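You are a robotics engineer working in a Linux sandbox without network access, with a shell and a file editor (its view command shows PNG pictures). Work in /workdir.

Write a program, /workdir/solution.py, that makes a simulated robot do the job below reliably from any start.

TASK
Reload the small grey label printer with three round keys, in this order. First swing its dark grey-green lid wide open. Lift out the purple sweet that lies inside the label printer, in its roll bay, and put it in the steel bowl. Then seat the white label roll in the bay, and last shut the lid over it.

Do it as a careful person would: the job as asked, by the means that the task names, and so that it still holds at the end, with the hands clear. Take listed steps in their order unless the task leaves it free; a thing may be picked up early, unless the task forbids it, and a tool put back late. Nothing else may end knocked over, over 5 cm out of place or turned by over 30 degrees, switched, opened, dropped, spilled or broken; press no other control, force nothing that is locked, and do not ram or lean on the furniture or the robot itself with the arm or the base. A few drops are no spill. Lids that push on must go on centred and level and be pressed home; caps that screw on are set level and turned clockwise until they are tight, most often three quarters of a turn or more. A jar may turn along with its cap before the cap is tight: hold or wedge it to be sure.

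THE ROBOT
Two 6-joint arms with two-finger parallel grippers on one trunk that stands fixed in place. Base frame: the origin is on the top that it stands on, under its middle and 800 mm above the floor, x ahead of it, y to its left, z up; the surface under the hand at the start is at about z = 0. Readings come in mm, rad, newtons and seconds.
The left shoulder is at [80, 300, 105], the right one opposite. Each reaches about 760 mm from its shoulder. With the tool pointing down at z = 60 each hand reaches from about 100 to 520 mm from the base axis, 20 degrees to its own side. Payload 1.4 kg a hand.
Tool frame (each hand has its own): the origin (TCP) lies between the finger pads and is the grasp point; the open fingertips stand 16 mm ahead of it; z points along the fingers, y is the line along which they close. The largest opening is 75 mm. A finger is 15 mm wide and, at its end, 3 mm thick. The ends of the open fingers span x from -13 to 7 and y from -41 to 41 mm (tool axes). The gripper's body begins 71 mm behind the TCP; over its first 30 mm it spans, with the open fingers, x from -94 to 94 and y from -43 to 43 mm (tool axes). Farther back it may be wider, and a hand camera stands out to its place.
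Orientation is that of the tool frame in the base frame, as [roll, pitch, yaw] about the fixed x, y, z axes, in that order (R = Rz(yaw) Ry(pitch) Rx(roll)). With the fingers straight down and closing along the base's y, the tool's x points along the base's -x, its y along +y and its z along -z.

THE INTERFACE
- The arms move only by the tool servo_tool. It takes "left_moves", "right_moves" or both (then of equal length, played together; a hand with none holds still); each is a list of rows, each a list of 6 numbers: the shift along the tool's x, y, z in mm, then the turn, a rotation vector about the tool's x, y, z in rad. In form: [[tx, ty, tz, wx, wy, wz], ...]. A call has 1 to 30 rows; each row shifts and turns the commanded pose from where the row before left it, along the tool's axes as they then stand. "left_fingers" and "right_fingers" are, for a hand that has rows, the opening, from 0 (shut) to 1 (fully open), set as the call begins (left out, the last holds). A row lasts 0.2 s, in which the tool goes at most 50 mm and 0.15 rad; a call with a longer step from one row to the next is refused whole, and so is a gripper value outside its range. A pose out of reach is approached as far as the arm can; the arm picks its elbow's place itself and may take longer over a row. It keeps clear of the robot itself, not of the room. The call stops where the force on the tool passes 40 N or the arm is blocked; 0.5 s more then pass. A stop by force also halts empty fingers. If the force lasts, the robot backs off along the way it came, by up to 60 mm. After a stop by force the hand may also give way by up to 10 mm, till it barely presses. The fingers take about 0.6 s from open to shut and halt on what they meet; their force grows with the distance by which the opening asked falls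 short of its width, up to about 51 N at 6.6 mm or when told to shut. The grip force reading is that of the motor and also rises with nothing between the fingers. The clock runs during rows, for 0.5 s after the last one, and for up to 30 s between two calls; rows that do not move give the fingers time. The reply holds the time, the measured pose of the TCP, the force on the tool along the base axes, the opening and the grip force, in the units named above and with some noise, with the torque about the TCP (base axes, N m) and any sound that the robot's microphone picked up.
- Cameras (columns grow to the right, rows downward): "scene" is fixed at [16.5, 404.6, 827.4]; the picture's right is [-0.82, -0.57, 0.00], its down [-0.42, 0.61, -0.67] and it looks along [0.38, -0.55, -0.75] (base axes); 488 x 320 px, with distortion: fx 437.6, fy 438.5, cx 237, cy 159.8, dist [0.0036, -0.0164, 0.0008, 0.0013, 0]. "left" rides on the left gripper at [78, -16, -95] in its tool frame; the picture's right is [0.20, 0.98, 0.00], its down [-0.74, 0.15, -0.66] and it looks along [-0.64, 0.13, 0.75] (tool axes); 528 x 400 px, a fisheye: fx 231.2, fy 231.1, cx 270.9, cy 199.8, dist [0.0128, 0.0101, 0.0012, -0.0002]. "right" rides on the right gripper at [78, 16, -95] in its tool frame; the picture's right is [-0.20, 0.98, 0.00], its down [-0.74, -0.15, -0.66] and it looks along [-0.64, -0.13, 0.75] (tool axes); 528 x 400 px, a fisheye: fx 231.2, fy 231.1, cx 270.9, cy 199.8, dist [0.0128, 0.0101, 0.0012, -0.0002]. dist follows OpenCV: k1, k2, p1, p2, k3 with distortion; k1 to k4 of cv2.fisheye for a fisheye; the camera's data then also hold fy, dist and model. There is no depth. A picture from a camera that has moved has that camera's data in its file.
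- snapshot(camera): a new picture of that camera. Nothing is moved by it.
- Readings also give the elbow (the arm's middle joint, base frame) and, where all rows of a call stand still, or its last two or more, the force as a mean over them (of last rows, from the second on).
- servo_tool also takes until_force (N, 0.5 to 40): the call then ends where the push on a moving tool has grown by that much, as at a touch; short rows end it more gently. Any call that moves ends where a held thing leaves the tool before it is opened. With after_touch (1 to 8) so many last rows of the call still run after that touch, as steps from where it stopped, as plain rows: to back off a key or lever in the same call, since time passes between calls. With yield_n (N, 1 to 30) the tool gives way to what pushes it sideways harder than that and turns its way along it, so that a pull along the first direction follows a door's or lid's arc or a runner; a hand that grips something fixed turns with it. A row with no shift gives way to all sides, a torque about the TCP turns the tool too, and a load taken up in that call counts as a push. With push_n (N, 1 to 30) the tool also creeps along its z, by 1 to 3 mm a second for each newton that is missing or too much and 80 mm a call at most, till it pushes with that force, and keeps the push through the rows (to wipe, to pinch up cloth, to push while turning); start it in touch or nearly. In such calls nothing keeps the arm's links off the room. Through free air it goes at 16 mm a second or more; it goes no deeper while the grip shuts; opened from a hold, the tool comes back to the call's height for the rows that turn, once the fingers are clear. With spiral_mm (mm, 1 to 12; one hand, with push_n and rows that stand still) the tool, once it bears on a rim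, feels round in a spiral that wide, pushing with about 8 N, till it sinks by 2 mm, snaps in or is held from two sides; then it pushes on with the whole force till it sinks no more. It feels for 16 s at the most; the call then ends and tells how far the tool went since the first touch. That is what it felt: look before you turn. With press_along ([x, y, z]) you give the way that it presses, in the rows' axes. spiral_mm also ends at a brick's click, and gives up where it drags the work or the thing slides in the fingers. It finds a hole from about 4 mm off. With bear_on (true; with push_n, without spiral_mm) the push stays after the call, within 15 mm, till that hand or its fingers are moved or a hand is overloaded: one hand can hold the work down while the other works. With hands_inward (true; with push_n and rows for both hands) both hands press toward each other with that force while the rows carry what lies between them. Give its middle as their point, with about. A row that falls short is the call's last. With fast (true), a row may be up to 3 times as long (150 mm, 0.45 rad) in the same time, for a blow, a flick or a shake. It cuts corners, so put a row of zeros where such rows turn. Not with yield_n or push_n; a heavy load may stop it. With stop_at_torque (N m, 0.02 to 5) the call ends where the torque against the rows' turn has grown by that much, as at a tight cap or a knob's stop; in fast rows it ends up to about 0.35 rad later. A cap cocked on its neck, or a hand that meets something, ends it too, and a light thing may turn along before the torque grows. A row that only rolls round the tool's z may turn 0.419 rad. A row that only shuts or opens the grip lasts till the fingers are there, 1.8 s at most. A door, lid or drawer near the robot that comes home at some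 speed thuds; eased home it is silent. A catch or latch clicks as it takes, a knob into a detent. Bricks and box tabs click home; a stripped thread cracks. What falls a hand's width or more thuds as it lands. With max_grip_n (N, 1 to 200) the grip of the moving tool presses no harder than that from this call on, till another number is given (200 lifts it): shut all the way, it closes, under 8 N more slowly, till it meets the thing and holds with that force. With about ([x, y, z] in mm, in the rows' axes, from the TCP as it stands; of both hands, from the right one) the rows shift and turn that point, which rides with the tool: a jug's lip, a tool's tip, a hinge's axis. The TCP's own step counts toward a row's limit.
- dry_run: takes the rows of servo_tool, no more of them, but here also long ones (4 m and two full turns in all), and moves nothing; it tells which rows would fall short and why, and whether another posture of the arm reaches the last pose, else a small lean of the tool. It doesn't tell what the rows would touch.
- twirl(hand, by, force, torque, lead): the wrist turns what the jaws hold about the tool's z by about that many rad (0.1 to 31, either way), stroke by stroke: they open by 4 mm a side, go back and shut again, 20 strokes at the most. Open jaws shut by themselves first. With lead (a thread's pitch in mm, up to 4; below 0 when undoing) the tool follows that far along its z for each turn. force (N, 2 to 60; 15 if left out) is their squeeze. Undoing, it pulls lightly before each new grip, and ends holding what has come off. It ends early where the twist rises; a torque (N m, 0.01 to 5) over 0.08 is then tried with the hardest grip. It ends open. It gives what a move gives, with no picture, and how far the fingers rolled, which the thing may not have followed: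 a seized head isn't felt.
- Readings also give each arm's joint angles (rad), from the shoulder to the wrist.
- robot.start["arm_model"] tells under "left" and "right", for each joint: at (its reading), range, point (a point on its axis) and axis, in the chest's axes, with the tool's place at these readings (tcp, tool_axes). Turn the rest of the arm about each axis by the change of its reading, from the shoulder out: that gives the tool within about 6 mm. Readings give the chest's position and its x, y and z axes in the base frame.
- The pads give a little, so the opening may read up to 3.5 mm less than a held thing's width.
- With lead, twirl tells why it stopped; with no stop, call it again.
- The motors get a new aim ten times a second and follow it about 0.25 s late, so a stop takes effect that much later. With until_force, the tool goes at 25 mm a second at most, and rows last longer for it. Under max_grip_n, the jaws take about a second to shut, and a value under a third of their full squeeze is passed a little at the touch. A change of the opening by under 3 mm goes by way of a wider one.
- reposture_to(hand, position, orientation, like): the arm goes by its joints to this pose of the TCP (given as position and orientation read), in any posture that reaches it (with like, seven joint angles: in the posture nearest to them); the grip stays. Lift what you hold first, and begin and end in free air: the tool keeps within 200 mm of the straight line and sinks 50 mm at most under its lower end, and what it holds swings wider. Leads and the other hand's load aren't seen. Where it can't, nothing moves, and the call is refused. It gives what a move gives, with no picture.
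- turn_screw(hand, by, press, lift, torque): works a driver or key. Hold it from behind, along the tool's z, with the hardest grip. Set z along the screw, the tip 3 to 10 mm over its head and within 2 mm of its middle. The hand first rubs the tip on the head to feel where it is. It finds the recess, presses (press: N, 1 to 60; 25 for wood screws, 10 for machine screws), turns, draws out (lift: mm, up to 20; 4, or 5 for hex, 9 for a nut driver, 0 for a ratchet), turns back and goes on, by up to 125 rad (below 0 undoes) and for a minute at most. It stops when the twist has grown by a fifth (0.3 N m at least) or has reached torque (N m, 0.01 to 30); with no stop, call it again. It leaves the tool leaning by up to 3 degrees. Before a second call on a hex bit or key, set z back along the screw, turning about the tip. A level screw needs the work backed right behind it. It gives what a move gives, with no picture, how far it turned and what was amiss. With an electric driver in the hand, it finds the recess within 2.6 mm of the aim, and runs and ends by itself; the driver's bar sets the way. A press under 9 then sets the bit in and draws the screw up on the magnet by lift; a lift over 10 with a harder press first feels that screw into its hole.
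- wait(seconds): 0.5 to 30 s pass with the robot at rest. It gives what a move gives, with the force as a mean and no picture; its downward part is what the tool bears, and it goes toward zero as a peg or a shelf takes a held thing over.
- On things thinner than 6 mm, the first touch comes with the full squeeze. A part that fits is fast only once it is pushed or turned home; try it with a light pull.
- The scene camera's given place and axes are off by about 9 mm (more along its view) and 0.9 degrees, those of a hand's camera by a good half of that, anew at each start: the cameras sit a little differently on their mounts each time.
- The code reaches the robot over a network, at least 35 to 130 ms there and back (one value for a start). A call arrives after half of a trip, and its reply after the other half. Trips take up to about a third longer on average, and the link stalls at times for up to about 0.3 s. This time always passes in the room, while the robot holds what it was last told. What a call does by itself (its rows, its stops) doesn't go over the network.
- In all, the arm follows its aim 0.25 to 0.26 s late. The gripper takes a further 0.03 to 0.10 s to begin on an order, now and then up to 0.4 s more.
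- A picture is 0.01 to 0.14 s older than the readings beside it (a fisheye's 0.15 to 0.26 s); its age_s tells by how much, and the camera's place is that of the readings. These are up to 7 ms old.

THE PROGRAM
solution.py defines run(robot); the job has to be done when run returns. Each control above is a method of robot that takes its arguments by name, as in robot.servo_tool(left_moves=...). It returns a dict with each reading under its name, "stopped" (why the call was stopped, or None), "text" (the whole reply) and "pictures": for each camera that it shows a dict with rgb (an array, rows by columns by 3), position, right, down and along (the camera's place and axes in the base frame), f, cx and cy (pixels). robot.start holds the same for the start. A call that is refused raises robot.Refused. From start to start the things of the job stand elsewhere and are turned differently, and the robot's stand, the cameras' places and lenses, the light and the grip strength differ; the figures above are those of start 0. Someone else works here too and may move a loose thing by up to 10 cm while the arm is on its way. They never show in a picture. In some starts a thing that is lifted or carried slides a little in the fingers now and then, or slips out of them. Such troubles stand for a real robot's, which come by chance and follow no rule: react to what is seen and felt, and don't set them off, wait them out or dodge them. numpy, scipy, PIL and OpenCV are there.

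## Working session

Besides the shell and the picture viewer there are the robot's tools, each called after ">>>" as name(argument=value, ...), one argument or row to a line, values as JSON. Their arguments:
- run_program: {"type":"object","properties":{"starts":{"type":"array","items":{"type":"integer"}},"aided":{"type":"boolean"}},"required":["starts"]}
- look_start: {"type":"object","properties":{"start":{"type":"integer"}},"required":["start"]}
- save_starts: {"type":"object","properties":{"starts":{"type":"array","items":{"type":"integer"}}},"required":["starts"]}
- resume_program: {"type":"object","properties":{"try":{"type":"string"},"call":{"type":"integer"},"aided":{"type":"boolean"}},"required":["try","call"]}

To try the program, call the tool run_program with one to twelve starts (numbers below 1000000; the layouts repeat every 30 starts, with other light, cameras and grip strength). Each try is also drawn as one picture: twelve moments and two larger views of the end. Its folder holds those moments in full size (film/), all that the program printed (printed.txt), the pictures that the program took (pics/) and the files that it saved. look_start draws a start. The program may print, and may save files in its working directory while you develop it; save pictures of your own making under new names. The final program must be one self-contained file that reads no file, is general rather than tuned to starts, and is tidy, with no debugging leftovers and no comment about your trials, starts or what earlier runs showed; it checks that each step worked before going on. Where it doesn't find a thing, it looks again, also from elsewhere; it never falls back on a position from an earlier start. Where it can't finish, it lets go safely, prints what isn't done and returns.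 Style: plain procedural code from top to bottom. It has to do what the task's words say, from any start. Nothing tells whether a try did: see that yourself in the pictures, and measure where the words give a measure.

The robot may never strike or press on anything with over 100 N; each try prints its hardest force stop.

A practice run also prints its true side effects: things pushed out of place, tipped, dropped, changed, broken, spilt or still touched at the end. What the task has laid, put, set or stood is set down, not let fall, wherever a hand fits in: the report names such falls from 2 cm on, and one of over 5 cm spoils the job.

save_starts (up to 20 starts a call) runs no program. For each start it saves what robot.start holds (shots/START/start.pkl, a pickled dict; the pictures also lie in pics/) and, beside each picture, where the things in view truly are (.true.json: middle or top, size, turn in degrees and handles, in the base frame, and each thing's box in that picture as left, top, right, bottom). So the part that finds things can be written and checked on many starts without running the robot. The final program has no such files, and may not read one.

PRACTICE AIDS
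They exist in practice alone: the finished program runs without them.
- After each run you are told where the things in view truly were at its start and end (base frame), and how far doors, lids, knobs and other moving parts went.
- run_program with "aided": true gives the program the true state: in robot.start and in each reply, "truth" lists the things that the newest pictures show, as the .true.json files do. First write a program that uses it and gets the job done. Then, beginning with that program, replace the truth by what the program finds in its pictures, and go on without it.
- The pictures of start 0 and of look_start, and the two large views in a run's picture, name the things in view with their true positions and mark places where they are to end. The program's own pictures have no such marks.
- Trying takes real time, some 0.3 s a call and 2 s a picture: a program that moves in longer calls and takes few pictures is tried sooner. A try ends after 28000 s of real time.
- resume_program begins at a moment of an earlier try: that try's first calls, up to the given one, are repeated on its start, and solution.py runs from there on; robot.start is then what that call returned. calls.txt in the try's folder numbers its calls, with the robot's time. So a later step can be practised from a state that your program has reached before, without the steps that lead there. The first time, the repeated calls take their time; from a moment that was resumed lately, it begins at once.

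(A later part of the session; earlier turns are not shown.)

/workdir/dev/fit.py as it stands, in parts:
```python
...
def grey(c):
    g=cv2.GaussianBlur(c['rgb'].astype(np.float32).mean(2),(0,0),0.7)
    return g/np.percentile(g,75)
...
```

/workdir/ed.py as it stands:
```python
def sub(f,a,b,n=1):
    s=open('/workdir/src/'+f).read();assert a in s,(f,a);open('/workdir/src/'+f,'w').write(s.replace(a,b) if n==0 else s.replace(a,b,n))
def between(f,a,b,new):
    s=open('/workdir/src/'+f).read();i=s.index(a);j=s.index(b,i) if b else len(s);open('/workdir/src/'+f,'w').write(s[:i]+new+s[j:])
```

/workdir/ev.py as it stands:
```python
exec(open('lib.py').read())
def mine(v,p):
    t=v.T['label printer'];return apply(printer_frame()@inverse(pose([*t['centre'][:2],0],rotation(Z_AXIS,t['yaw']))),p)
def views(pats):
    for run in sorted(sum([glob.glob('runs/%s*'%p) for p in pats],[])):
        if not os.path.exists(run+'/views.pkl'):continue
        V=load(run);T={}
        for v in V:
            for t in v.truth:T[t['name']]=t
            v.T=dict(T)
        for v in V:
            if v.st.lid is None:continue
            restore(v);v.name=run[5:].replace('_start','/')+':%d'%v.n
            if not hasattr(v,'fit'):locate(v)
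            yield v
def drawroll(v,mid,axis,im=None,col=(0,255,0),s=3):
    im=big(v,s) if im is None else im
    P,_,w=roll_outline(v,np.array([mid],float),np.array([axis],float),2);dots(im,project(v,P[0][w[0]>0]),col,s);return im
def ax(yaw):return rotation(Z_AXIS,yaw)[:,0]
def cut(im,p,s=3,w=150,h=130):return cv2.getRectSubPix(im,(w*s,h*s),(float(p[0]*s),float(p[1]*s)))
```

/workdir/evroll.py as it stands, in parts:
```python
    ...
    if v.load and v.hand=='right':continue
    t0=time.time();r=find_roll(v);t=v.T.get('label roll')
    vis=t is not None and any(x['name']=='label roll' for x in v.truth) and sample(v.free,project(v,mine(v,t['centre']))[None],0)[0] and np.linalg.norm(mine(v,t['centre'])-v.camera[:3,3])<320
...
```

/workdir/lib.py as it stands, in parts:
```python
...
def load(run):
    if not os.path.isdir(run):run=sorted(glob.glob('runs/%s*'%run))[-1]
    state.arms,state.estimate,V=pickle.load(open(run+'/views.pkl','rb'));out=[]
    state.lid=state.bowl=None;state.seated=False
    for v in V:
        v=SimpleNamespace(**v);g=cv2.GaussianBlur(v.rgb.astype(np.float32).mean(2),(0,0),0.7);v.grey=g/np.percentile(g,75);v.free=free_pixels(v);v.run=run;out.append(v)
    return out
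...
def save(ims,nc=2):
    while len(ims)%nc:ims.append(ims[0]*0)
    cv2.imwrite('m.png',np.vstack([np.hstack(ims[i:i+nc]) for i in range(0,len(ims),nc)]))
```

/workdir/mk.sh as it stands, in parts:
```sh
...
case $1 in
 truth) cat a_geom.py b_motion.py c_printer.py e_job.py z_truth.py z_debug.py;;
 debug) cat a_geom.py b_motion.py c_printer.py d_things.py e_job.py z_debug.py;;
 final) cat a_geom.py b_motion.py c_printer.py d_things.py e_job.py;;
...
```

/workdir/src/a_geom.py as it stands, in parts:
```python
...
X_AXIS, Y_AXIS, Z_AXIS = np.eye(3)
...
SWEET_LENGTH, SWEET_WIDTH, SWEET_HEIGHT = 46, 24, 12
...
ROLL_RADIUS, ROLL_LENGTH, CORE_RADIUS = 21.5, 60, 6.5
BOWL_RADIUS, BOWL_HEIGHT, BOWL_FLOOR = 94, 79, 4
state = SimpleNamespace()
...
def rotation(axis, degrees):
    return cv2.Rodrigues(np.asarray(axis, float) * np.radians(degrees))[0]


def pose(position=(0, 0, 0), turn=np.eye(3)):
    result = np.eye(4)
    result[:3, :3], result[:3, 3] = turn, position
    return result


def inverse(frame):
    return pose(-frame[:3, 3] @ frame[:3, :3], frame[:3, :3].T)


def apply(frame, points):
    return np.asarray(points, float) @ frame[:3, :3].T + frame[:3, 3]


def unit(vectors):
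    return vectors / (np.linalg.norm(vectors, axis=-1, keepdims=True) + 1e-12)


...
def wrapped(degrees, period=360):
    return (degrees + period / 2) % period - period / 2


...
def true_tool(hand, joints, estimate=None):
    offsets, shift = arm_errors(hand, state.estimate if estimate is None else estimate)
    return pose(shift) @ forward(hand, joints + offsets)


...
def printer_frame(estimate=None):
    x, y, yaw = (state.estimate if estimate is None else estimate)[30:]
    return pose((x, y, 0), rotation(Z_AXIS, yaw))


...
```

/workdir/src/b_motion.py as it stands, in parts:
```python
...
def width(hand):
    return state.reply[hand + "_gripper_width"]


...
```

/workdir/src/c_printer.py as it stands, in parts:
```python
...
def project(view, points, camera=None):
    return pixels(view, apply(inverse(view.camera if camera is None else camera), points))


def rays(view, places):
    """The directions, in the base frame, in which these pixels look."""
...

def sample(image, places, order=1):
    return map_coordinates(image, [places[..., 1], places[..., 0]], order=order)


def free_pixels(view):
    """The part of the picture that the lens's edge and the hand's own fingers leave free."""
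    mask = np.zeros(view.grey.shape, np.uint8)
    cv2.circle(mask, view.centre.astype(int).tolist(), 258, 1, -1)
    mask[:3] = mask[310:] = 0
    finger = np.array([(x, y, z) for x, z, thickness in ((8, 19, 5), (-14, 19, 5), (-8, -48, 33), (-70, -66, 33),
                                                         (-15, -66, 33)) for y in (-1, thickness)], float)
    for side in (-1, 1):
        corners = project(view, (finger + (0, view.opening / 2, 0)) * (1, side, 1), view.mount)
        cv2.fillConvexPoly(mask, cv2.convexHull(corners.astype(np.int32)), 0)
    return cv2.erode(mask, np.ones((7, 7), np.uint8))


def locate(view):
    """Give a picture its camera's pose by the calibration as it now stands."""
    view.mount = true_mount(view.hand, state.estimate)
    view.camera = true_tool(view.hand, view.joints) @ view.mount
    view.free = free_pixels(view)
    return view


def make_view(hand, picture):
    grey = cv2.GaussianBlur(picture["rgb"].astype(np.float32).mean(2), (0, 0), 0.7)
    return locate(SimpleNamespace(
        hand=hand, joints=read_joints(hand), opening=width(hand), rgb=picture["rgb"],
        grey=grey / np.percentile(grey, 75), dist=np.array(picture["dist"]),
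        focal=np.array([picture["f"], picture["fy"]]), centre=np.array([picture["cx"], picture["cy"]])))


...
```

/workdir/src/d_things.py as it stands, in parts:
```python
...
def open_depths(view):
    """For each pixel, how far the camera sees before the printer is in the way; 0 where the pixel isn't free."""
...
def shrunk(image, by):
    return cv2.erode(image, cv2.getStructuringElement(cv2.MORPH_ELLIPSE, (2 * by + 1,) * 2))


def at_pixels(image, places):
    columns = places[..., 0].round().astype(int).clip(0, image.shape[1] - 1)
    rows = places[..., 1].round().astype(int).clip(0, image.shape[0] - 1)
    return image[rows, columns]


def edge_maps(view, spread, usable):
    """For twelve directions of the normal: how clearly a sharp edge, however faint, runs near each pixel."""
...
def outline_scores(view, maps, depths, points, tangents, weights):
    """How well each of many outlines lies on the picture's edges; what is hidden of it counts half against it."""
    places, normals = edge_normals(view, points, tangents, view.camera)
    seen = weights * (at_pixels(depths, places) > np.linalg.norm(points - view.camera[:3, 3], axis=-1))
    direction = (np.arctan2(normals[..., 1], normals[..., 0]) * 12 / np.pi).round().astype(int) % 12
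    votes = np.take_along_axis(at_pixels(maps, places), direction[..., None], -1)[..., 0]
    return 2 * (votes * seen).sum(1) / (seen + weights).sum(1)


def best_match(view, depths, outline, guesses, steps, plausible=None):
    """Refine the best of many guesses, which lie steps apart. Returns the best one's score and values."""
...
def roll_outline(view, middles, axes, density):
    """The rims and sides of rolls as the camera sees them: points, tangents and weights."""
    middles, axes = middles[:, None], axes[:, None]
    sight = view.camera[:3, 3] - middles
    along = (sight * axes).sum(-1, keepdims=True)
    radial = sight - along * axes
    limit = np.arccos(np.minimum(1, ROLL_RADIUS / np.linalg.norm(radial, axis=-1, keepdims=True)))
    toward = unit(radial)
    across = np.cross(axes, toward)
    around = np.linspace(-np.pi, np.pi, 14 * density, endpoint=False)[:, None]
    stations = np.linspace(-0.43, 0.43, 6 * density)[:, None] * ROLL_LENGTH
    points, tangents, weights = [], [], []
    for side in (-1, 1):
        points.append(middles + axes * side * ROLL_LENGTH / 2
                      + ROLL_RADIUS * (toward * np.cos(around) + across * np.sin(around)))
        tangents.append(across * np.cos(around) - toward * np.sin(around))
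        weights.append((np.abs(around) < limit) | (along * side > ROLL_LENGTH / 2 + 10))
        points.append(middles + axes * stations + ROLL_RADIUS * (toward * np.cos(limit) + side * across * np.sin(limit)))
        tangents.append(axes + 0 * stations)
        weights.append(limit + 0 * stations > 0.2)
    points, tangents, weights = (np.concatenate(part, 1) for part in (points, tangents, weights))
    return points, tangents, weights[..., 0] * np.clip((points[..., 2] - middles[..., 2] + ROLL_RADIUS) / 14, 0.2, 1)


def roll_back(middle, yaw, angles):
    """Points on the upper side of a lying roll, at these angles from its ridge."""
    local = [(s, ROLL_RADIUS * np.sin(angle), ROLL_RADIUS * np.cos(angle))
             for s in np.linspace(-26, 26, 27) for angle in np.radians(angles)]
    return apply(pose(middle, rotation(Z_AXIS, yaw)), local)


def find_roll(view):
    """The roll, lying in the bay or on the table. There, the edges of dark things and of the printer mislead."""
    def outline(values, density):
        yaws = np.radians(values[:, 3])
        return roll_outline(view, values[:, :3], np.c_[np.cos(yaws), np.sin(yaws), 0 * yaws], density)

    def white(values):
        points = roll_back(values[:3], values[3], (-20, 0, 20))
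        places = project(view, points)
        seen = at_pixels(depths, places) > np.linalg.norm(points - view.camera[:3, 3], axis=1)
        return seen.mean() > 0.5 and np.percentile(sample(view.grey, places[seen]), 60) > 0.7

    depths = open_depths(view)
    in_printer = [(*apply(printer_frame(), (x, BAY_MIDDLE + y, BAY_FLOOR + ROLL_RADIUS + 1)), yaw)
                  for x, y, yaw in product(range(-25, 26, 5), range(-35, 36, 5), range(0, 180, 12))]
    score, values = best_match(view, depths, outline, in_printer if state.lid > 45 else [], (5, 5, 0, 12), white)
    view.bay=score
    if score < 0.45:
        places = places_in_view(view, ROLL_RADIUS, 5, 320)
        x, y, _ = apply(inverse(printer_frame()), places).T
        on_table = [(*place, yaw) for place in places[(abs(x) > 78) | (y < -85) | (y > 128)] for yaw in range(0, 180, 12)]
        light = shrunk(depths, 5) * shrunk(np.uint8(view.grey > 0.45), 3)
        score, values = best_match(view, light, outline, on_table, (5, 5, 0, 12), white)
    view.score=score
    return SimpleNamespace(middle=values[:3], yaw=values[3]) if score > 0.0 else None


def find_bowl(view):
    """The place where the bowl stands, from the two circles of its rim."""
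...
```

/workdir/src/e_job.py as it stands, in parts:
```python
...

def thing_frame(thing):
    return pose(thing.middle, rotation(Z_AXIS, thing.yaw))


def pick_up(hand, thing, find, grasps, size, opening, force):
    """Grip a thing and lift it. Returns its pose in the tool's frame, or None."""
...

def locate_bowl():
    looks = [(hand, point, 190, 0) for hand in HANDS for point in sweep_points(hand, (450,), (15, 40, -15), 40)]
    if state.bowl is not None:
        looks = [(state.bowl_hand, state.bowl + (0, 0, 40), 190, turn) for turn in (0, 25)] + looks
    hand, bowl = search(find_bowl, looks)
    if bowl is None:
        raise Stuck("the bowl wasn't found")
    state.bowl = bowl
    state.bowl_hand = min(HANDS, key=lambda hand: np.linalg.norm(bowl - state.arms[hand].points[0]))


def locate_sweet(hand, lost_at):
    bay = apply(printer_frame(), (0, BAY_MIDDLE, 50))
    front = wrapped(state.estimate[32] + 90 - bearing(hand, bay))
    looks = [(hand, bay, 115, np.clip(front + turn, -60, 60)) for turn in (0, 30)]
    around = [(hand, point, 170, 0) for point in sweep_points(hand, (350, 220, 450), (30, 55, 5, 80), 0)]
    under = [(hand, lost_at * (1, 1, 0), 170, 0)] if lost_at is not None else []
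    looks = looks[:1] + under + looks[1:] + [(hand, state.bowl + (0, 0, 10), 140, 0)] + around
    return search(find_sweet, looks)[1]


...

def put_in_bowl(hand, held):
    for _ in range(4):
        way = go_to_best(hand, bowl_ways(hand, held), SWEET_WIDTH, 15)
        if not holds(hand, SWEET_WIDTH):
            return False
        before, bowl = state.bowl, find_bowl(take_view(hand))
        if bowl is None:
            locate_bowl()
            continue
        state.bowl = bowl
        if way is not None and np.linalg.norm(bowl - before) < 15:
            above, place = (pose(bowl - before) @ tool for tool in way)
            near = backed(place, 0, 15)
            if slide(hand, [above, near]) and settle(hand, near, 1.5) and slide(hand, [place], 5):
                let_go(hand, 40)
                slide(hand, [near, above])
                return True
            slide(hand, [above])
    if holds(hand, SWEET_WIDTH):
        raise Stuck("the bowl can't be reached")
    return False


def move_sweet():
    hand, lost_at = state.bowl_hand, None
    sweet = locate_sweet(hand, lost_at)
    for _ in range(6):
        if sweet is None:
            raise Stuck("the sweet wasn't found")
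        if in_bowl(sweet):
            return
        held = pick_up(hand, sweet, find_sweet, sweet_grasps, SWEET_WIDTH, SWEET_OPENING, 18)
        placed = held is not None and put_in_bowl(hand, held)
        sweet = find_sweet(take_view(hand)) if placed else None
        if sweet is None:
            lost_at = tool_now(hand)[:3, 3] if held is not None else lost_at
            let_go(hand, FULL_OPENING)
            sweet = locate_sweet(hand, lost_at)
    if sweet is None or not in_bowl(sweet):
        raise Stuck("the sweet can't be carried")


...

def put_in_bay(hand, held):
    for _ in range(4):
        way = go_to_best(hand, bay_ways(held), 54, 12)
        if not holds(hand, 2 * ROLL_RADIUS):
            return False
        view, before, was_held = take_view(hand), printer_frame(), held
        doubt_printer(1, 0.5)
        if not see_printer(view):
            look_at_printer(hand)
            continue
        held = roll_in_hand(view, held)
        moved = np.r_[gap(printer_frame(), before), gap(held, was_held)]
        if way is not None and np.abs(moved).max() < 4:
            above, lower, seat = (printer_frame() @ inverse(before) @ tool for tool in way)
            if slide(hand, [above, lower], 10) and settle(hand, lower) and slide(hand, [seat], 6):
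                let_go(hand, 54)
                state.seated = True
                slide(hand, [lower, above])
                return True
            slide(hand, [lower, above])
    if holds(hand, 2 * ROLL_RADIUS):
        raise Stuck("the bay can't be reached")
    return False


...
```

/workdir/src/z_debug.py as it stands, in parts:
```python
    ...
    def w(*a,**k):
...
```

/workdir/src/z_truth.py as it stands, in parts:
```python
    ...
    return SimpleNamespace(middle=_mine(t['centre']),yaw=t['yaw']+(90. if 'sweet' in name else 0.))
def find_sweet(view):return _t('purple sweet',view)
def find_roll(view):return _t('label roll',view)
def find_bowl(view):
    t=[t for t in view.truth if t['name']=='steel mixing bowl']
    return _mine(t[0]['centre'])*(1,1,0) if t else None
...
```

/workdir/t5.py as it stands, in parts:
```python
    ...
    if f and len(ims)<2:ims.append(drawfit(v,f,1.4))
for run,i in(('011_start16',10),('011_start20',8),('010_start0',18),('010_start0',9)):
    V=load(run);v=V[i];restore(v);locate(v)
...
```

View /workdir/m.png

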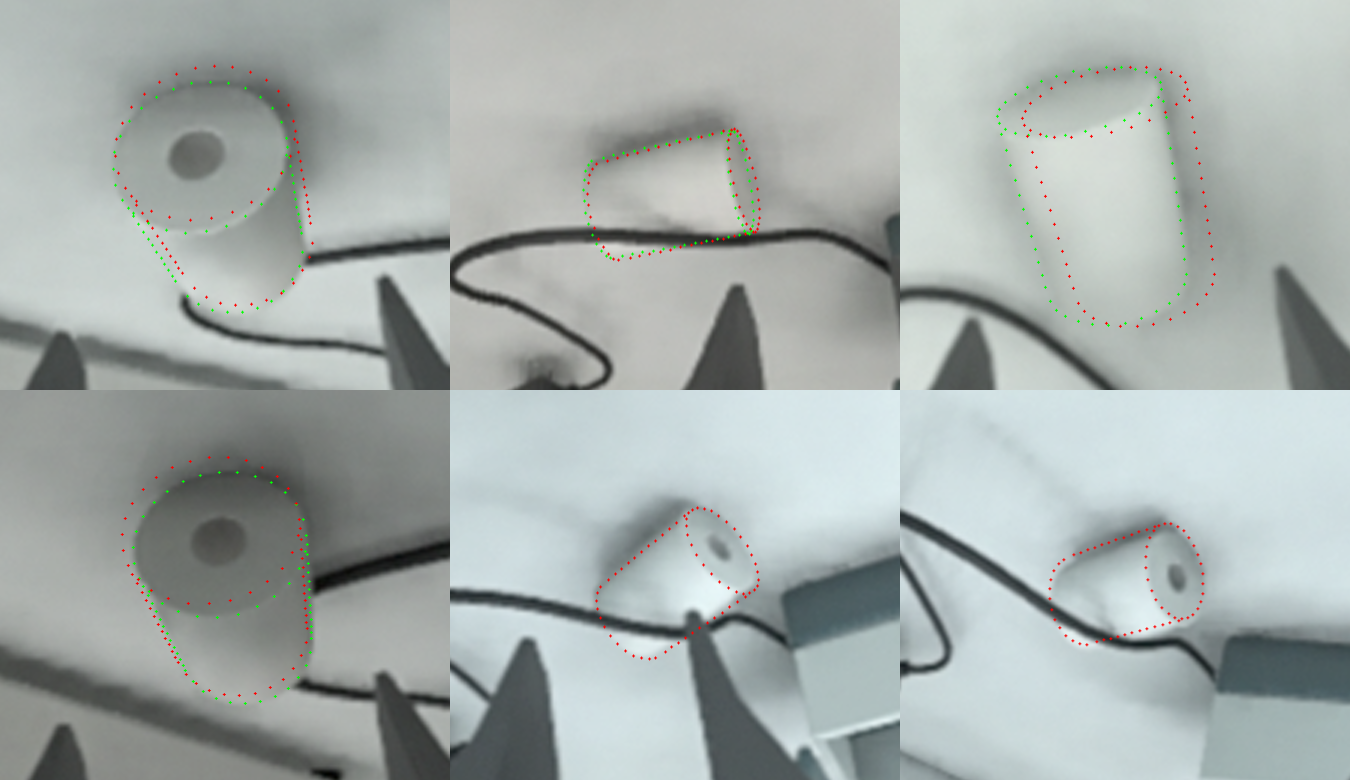

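```bash
cd /workdir && cat > t7.py <<'E'
exec(open('ed.py').read())
sub('d_things.py','seen.mean() > 0.5 and','seen.mean() > 0.3 and')
sub('d_things.py','    view.bay=score\n','')
sub('d_things.py','''    view.score=score
    return SimpleNamespace(middle=values[:3], yaw=values[3]) if score > 0.0 else None
''','''    return SimpleNamespace(middle=values[:3], yaw=values[3], score=score) if score > 0.2 else None


def roll_in_hand(view, held):
    """The roll's pose in the tool's frame: it may have slid or pivoted between the fingers."""
    tool = true_tool(view.hand, view.joints)

    def outline(values, density):
        x, z, pitch = values.T
        axes = np.c_[np.cos(np.radians(pitch)), 0 * x, np.sin(np.radians(pitch))]
        return roll_outline(view, apply(tool, np.c_[x, 0 * x, z]), axes @ tool[:3, :3].T, density)

    guesses = list(product(range(-24, 25, 3), range(-9, 25, 3), range(-60, 61, 6)))
    score, values = best_match(view, free_pixels(view, []) * 1e4, outline, guesses, (3, 3, 6))
    view.score = score
    return pose((values[0], 0, values[1]), rotation(Y_AXIS, -values[2])) if score > 0.35 else held


def cord_over(view, roll):
    """Where a dark cord runs that lies over the roll, in the roll's frame; None if none does."""
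    dark = (view.grey < 0.45) & (shrunk(open_depths(view), 5) > 1000)
    if at_pixels(dark, project(view, roll_back(roll.middle, roll.yaw, (-30, -15, 0, 15, 30)))).sum() < 2:
        return None
    points = at_height(view, np.argwhere(dark)[:, ::-1], 2 * ROLL_RADIUS + 4)
    return apply(inverse(thing_frame(roll)), points)[:, :2]
''')
sub('d_things.py','def roll_back','''def thing_frame(thing):
    return pose(thing.middle, rotation(Z_AXIS, thing.yaw))


def roll_back''')
sub('e_job.py','''def thing_frame(thing):
    return pose(thing.middle, rotation(Z_AXIS, thing.yaw))


''','')
s=open('src/d_things.py').read()+'''# ---------------------------------------------------------------- finding the sweet by its colour

def purple_patches(view):
    """The outlines of the picture's purple patches."""
    rgb = cv2.GaussianBlur(view.rgb.astype(np.float32), (0, 0), 0.8)
    red, green, blue = np.moveaxis(rgb / np.median(rgb[view.grey > 0.8], 0), -1, 0)
    purple = ((blue - green) / (blue + green + 0.1) > 0.1) & (red > green) & (view.free > 0)
    purple = cv2.morphologyEx(np.uint8(purple), cv2.MORPH_CLOSE, np.ones((5, 5), np.uint8))
    contours = cv2.findContours(purple, cv2.RETR_EXTERNAL, cv2.CHAIN_APPROX_NONE)[0]
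    return [cv2.convexHull(contour)[:, 0] for contour in contours if len(contour) > 15]


def resting_height(view, pixel):
    """The height of a sweet seen at this pixel: on the printer's top, in its bay, in the bowl or on the table."""
    x, y, _ = apply(inverse(printer_frame()), at_height(view, pixel, 94))
    if abs(x) < 60 and -66 < y < -6:
        return 94
    x, y, _ = apply(inverse(printer_frame()), at_height(view, pixel, 49))
    if abs(x) < 55 and (-6 < y < 106 or -112 < y < -66):
        return 49 if y > -6 else 43
    to_rim, to_floor = (np.linalg.norm((at_height(view, pixel, z) - state.bowl)[:2]) for z in (BOWL_HEIGHT, 10))
    if to_rim < BOWL_RADIUS:
        return 10 if to_floor < 60 else 25
    return SWEET_HEIGHT / 2 if to_floor > 60 else None


def find_sweet(view):
    """The purple patch that is most nearly of the sweet's size."""
    sweet, least = None, 1
    for patch in purple_patches(view):
        height = resting_height(view, patch.mean(0))
        if height is not None:
            middle, sides, angle = cv2.minAreaRect(np.float32(at_height(view, patch, height)[:, :2]))
            misfit = max(abs(max(sides) - SWEET_LENGTH) / 18, abs(min(sides) - SWEET_WIDTH) / 10)
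            if misfit < least and np.linalg.norm(middle - view.camera[:2, 3]) < 350:
                least = misfit
                sweet = SimpleNamespace(middle=np.array([*middle, height]), yaw=angle + 90 * (sides[1] > sides[0]),sides=np.array(sides))
    return sweet


'''
open('src/d_things.py','w').write(s)
sub('c_printer.py','def sample(','''def at_height(view, places, height):
    """Where the rays of these pixels come down to a height; those that don't, end far away."""
    directions, origin = rays(view, places), view.camera[:3, 3]
    return origin + directions * (origin[2] - height) / np.maximum(-directions[..., 2:], 0.01)


def sample(''')
between('c_printer.py','def free_pixels','def locate','''def free_pixels(view, load):
    """The part of the picture that the lens's edge, the hand's own fingers and its load leave free."""
    mask = np.zeros(view.grey.shape, np.uint8)
    cv2.circle(mask, view.centre.astype(int).tolist(), 258, 1, -1)
    mask[:3] = mask[310:] = 0
    finger = np.array([(x, y + view.opening / 2, z) for y_high, x, z in FINGER_CORNERS for y in (-1, y_high)])
    for points in (finger, finger * (1, -1, 1), load):
        if len(points):
            cv2.fillConvexPoly(mask, cv2.convexHull(project(view, points, view.mount).astype(np.int32)), 0)
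    return cv2.erode(mask, np.ones((7, 7), np.uint8))


''')
sub('c_printer.py','''    finger = np.array([(x, y + view.opening / 2, z) for y_high, x, z in FINGER_CORNERS for y in (-1, y_high)])''',
'''    corners = ((8, 19, 5), (-14, 19, 5), (-8, -48, 33), (-70, -66, 33), (-15, -66, 33))
    finger = np.array([(x, y + view.opening / 2, z) for x, z, thickness in corners for y in (-1, thickness)])''')
sub('c_printer.py','view.free = free_pixels(view)','view.free = free_pixels(view, view.held)')
sub('c_printer.py','opening=width(hand), rgb=picture["rgb"],','opening=width(hand), held=state.load[hand], rgb=picture["rgb"],')
s=open('lib.py').read().replace("v.free=free_pixels(v)","v.held=getattr(v,'held',[]);v.free=free_pixels(v,v.held)");open('lib.py','w').write(s)
E
python3 t7.py; cat > t7.py <<'E'
exec(open('ev.py').read())
ims=[]
for v in views(['010','011','012']):
    tn=[t['name'] for t in v.truth]
    if sys.argv[1]=='s':
        if state.bowl is not None and not v.load:
            r=find_sweet(v);t=v.T.get('purple sweet')
            want=v.by[-2:] in(['locate_sweet','search'],['move_sweet','pick_up'],['run','move_sweet'])
            if r or want:print(v.name,v.by[-1][:4],r and (np.r_[r.middle-mine(v,t['centre']),wrapped(r.yaw-t['yaw']-90,180)].round().astype(int).tolist(),np.sort(r.sides).round().astype(int).tolist()))
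        if v.by[-1]=='put_in_bay':
            t=v.T['label roll'];h=roll_in_hand(v,np.eye(4));T=true_tool(v.hand,v.joints);w=T@h
            print(v.name,'inhand %.2f'%v.score,h[:3,3],(w[:3,3]-mine(v,t['centre'])).round(),'slope %.0f'%np.degrees(w[2,0]),t['tilt'])
            ims.append(cut(drawroll(v,w[:3,3],w[:3,0],s=2),project(v,w[:3,3]),2,180,170))
    else:
        want=v.by[-1]=='put_in_bowl' or v.by[-2]=='locate_bowl'
        if want or v.n%4==0:
            b=find_bowl(v);t=v.T['steel mixing bowl'];e=(b-mine(v,t['centre']))[:2] if b is not None else [99,99]
            ok=np.abs(e).max()<20
            if want or ok or v.score>.2:print(v.name,v.by[-1][:4],'%.2f'%v.score,np.round(e).astype(int).tolist())
if ims:save(ims[:12],4)
E
export OMP_NUM_THREADS=1; (python3 t7.py s > o1.txt &) ; python3 t7.py b > o2.txt; sleep 3; paste o1.txt o2.txt
```

```text
010/0:9 swin ([0, 0, 0, 2], [28, 45])	010/0:4 sear 0.29 [-5, 3]
010/0:10 sear ([4, -2, 0, 1], [23, 44])	010/0:8 swin 0.38 [128, -357]
010/0:11 pick ([3, -2, 0, 1], [24, 46])	010/0:12 put_ 0.26 [2, 0]
010/0:13 move ([0, 0, 0, -1], [24, 44])	010/0:16 put_ 0.18 [-5, 15]
010/0:16 inhand 0.48 [0.7 0.  3. ] [ 2. -1.  1.] slope -1 11	011/11:4 sear 0.28 [2, 1]
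011/11:9 swin ([0, 3, 0, 0], [27, 45])	011/11:8 swin 0.54 [93, -381]
011/11:10 sear ([3, -4, 0, 2], [24, 46])	011/11:12 put_ 0.26 [-7, -3]
011/11:11 pick ([2, -4, 0, 1], [24, 45])	011/11:20 swin 0.23 [61, -306]
011/11:13 move ([0, 0, 0, 1], [25, 45])	011/16:6 sear 0.31 [-1, 7]
011/11:18 inhand 0.47 [1.9 0.  4.9] [ 1. -2.  1.] slope -0 10	011/16:12 swin 0.34 [-260, 195]
011/20:11 swin ([-2, 1, 0, -6], [28, 44])	011/16:16 swin 0.29 [135, -398]
011/20:12 sear ([3, -3, 0, 0], [24, 44])	011/20:4 sear 0.43 [-2, 3]
011/20:13 pick ([3, -3, 0, 0], [24, 46])	011/20:8 swin 0.37 [216, -386]
011/20:15 move ([0, 4, 0, 0], [25, 46])	011/20:12 sear 0.26 [1, -3]
011/20:18 inhand 0.61 [ 6.7  0.  19. ] [  2.   4. -14.] slope 29 1	011/20:14 put_ 0.32 [-2, 3]
011/6:9 swin ([-2, 2, 0, -1], [27, 45])	011/20:16 sear 0.25 [163, -466]
011/6:10 sear ([2, -3, 0, 0], [23, 43])	011/20:20 swin 0.37 [-2, -4]
011/6:11 pick ([1, -2, 0, 0], [23, 44])	011/6:4 sear 0.33 [-6, -1]
011/6:13 move ([0, 1, 0, 0], [25, 46])	011/6:8 swin 0.56 [74, -416]
011/6:16 inhand 0.54 [-0.6  0.  17.4] [  5.   2. -10.] slope 20 8	011/6:12 put_ 0.28 [-1, 1]
012/34:9 chec ([-1, -2, 0, -5], [27, 43])	011/6:16 put_ 0.22 [-24, -442]
012/34:10 look ([0, -1, 0, 0], [24, 45])	012/34:4 sear 0.32 [-4, 4]
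012/34:11 sear ([0, -3, 0, 1], [24, 45])	012/34:8 look 0.27 [84, -227]
012/34:12 pick ([-1, -3, 0, -1], [24, 45])	012/34:12 pick 0.22 [2, 12]
012/34:14 move ([1, 1, 0, 0], [24, 45])	012/34:13 put_ 0.25 [0, 2]
012/34:17 inhand 0.48 [0.5 0.  3.7] [-0.  2.  1.] slope 0 13	012/34:16 pick 0.24 [-345, 129]
012/38:9 chec ([2, -1, 0, -3], [29, 44])	012/34:20 look 0.29 [78, -333]
012/38:10 sear ([0, -2, 0, -1], [25, 44])	012/38:4 sear 0.33 [-2, 3]
012/38:11 pick ([1, -2, 0, 1], [24, 45])	012/38:8 look 0.29 [118, -349]
012/38:13 move ([1, 1, 0, 0], [25, 46])	012/38:12 put_ 0.30 [-1, 3]
012/38:21 inhand 0.39 [-0.9  0.   4.4] [-1.  1.  2.] slope 0 16	012/38:24 look 0.29 [116, -343]
012/44:9 chec ([2, -1, 0, -6], [27, 44])	012/44:4 sear 0.45 [-1, 1]
012/44:10 sear ([1, -2, 0, 1], [24, 46])	012/44:8 look 0.29 [222, -488]
012/44:11 pick ([2, -1, 0, 1], [24, 46])	012/44:12 put_ 0.32 [-3, 1]
012/44:13 move ([-2, 3, 0, 0], [25, 45])	012/44:16 put_ 0.27 [-83, 70]
012/44:16 inhand 0.46 [ 7.5  0.  25.1] [-26. -39. -14.] slope 34 4	012/44:20 put_ 0.30 [-80, 70]
012/44:18 inhand 0.35 [0. 0. 0.] [-26. -46.  11.] slope -32 1	012/49:4 sear 0.34 [-1, 5]
012/44:20 inhand 0.55 [ 6.5  0.  25.5] [-20. -40. -13.] slope 29 2	012/49:8 look 0.27 [75, -215]
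012/44:22 inhand 0.54 [ 6.3  0.  25.9] [-20. -39. -13.] slope 29 1	012/49:12 put_ 0.25 [0, 3]
012/49:9 chec ([1, -1, 0, -6], [25, 43])	012/49:16 put_ 0.27 [81, -440]
012/49:10 sear ([-1, -1, 0, 2], [24, 44])	012/49:20 chec 0.27 [78, -442]
012/49:11 pick ([-1, -1, 0, 0], [23, 46])	012/53:4 sear 0.26 [-5, 3]
012/49:13 move ([0, 5, 0, 0], [25, 46])	012/53:8 look 0.28 [73, -483]
012/49:16 inhand 0.47 [2.8 0.  3. ] [ 2. -2.  1.] slope 2 2	012/53:12 put_ 0.26 [-5, 9]
012/53:9 chec ([1, -1, 0, 4], [28, 46])	012/53:16 put_ 0.28 [-288, 153]
012/53:10 sear ([0, 1, 0, 0], [24, 44])	012/53:20 chec 0.26 [-377, 171]
012/53:11 pick ([-1, -1, 0, 1], [24, 45])	012/59:4 sear 0.43 [-1, 1]
012/53:13 move ([-2, 4, 0, 0], [24, 44])	012/59:8 look 0.29 [197, -382]
012/53:16 inhand 0.60 [ 1.5  0.  18.6] [  3.   3. -11.] slope 28 18	012/59:12 put_ 0.33 [-1, 2]
012/59:9 chec ([0, 3, 0, -1], [26, 44])	012/59:16 pick 0.49 [191, -517]
012/59:10 sear ([1, -1, 0, 0], [24, 45])	012/59:20 chec 0.34 [-3, -4]
012/59:11 pick ([1, -1, 0, 1], [24, 47])	
012/59:13 move ([2, 4, 0, 0], [25, 46])	
012/59:17 inhand 0.40 [-1.5  0.  13.7] [  4. -11.  -5.] slope 13 9	
012/59:18 inhand 0.40 [-2.   0.  14.3] [ 3.  5. -5.] slope 13 9	
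```

View /workdir/m.png

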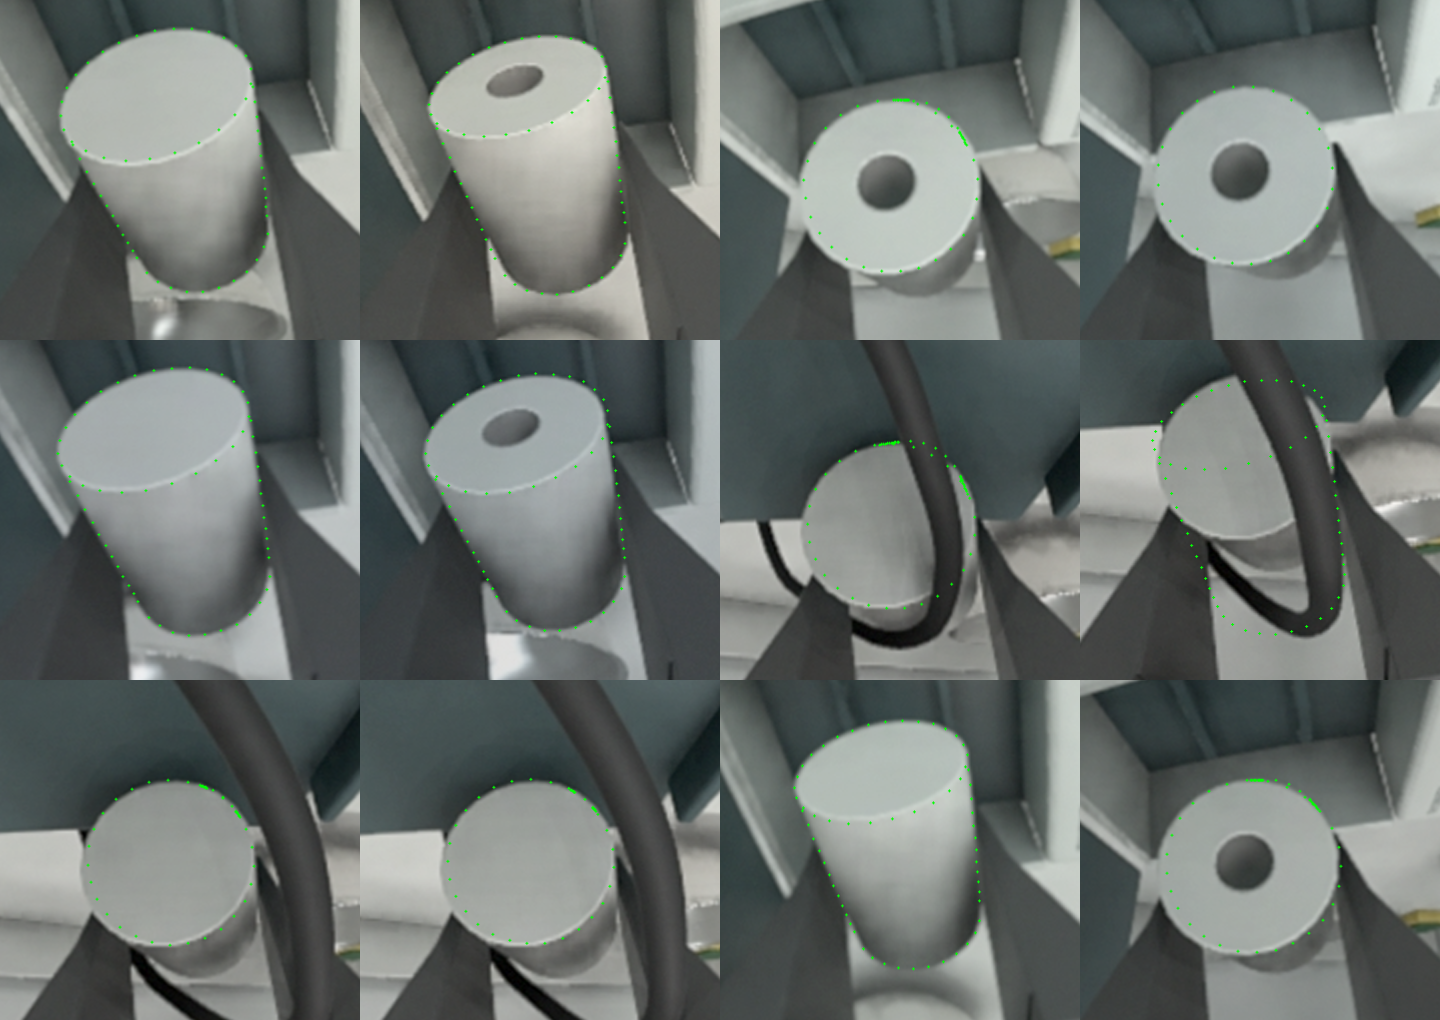

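```bash
cd /workdir && cat > t7.py <<'E'
exec(open('ed.py').read())
sub('d_things.py','''    return 2 * (votes * seen).sum(1) / (seen + weights).sum(1)''','''    return 2 * (votes * seen).sum(1) / (seen + 0.6).sum(1)''')
sub('d_things.py','''on the picture's edges; what is hidden of it counts half against it."""''','''on the picture's edges; the less of it shows, the less it counts."""''')
sub('d_things.py','''        weights.append(limit + 0 * stations > 0.2)''','''        weights.append((limit + 0 * stations > 0.2) * np.minimum(1, 1.3 * (unit(sight) * toward).sum(-1, keepdims=True)))''')
E
python3 t7.py; cat > t7.py <<'E'
exec(open('ev.py').read())
ims=[]
for v in views(['011_start20','012_start49','012_start38','012_start53']):
    if v.by[-1]=='put_in_bowl':
        b=mine(v,v.T['steel mixing bowl']['centre'])
        g=np.stack(np.meshgrid(np.arange(-110,110,.5),np.arange(-110,110,.5)),-1)+b[:2]
        p=sample(v.grey,project(v,np.dstack([g,np.full(g.shape[:2],79)])));ims.append(np.clip((p-.3)*300,0,255).astype(np.uint8))
        maps,dep=edge_maps(v,0,v.free),open_depths(v)
        a=np.linspace(0,2*np.pi,90,endpoint=False);rad=np.c_[np.cos(a),np.sin(a),0*a]
        out=[]
        for r in range(82,98):
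            G=np.array(list(product(np.arange(-10,11)+b[0],np.arange(-10,11)+b[1],[79])))
            s=outline_scores(v,maps,dep,G[:,None]+rad*r,np.cross(Z_AXIS,rad),np.ones((len(G),90)));out.append(int(s.max()*100))
        print(v.name,out)
    if v.by[-1]=='put_in_bay':
        h=roll_in_hand(v,np.eye(4));w=true_tool(v.hand,v.joints)@h;print(v.name,'inhand %.2f'%v.score,h[:3,3],'slope %.0f'%np.degrees(w[2,0]))
save(ims,4)
E
python3 t7.py
```

```text
011/20:14 [44, 59, 58, 48, 36, 34, 46, 54, 45, 40, 40, 50, 64, 68, 58, 42]
011/20:18 inhand 0.45 [ 1.1  0.  13.4] slope 13
012/38:12 [52, 66, 66, 54, 38, 44, 51, 51, 47, 40, 42, 55, 63, 66, 61, 50]
012/38:21 inhand 0.44 [-0.9  0.   4.4] slope 0
012/49:12 [61, 56, 43, 36, 43, 48, 43, 49, 49, 46, 57, 60, 56, 52, 43, 30]
012/49:16 inhand 0.53 [2.1 0.  4.4] slope -0
012/53:12 [35, 42, 46, 50, 46, 42, 53, 56, 59, 56, 46, 36, 29, 26, 24, 21]
012/53:16 inhand 0.38 [ 1.5  0.  18.6] slope 28
```

View /workdir/m.png

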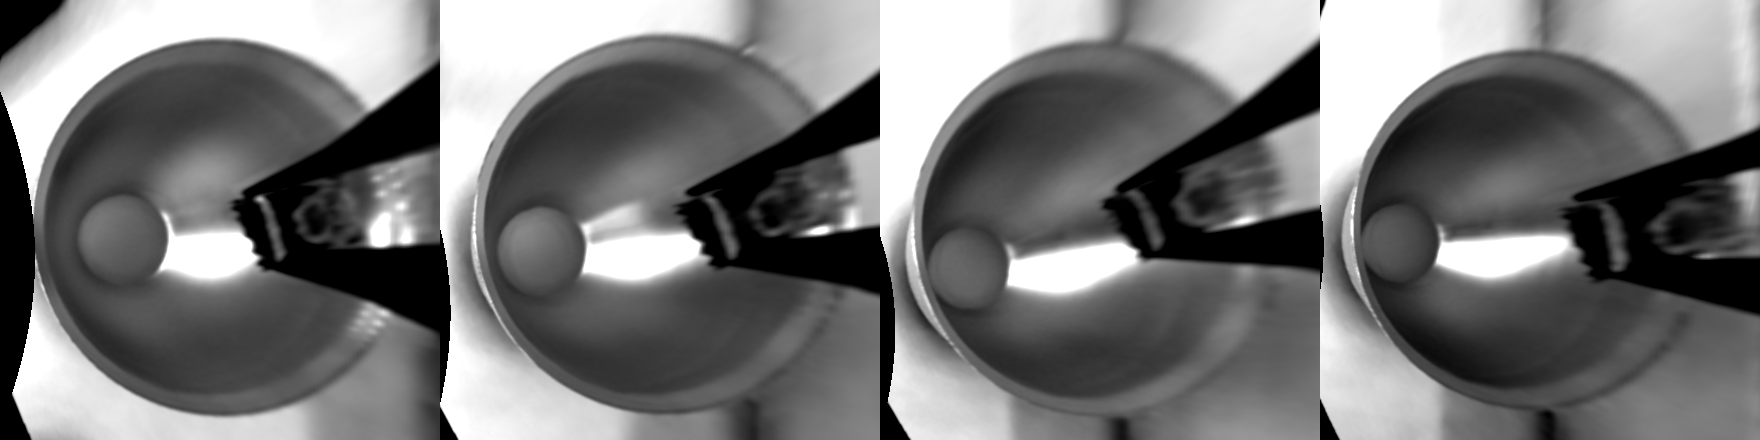

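```bash
cd /workdir && cat > t7.py <<'E'
exec(open('ev.py').read())
for v in views(['010','011_start20','011_start6','012_start49','012_start34','012_start53']):
    if v.by[-1]=='put_in_bay':
        out=[]
        for ROLL_RADIUS,ROLL_LENGTH in((21.5,60),(21,60),(20.6,60),(21,59),(21,58)):
            h=roll_in_hand(v,np.eye(4));w=true_tool(v.hand,v.joints)@h;out.append('%.2f %s %3.0f'%(v.score,h[[0,2],3].round(),np.degrees(w[2,0])))
        print(v.name,' | '.join(out))
E
python3 t7.py
```

```text
010/0:16 0.54 [1. 3.]  -1 | 0.52 [1. 2.]  -1 | 0.50 [2. 1.]  -0 | 0.52 [2. 1.]  -1 | 0.50 [2. 1.]  -1
011/20:18 0.45 [ 1. 13.]  13 | 0.46 [ 2. 12.]  13 | 0.43 [ 3. 11.]  13 | 0.46 [ 2. 12.]  13 | 0.45 [ 3. 11.]  13
011/6:16 0.41 [-4. 16.]  12 | 0.41 [-2. 13.]  12 | 0.38 [-0. 11.]  12 | 0.41 [-1. 12.]  12 | 0.41 [-1. 12.]  12
012/34:17 0.53 [0. 4.]   0 | 0.53 [1. 3.]  -1 | 0.54 [2. 2.]  -1 | 0.54 [2. 2.]  -1 | 0.56 [2. 2.]  -1
012/49:16 0.53 [2. 4.]  -0 | 0.53 [4. 2.]   2 | 0.52 [4. 1.]   0 | 0.53 [4. 1.]  -0 | 0.53 [5. 1.]  -0
012/53:16 0.38 [ 2. 19.]  28 | 0.42 [-4.  5.]   1 | 0.43 [-3.  3.]   2 | 0.42 [-3.  4.]   1 | 0.42 [-3.  4.]   1
```

```bash
cd /workdir && cat > t7.py <<'E'
exec(open('ev.py').read())
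ims=[];ROLL_RADIUS=21.2
for v in views(['011_start20','011_start6']):
    if v.by[-1]=='put_in_bay':
        h=roll_in_hand(v,np.eye(4));T=true_tool(v.hand,v.joints);w=T@h
        m=mine(v,v.T['label roll']['centre']);a=unit(w[:3,0]*(1,1,0));print(apply(inverse(T),m))
        im=drawroll(v,w[:3,3],w[:3,0],s=3);drawroll(v,m,a,im,(0,0,255));p=project(v,w[:3,3]);ims.append(cut(im,p,3,140,140))
        e=edge_maps(v,0,v.free).max(2);e=cv2.resize(np.clip(e[:310]*255,0,255).astype(np.uint8),None,fx=3,fy=3);ims.append(cv2.cvtColor(cut(e,p,3,140,140),8))
save(ims,4)
E
python3 t7.py
```

```text
[ 2.  -0.7  4.8]
[-2.2  2.6  6.4]
```

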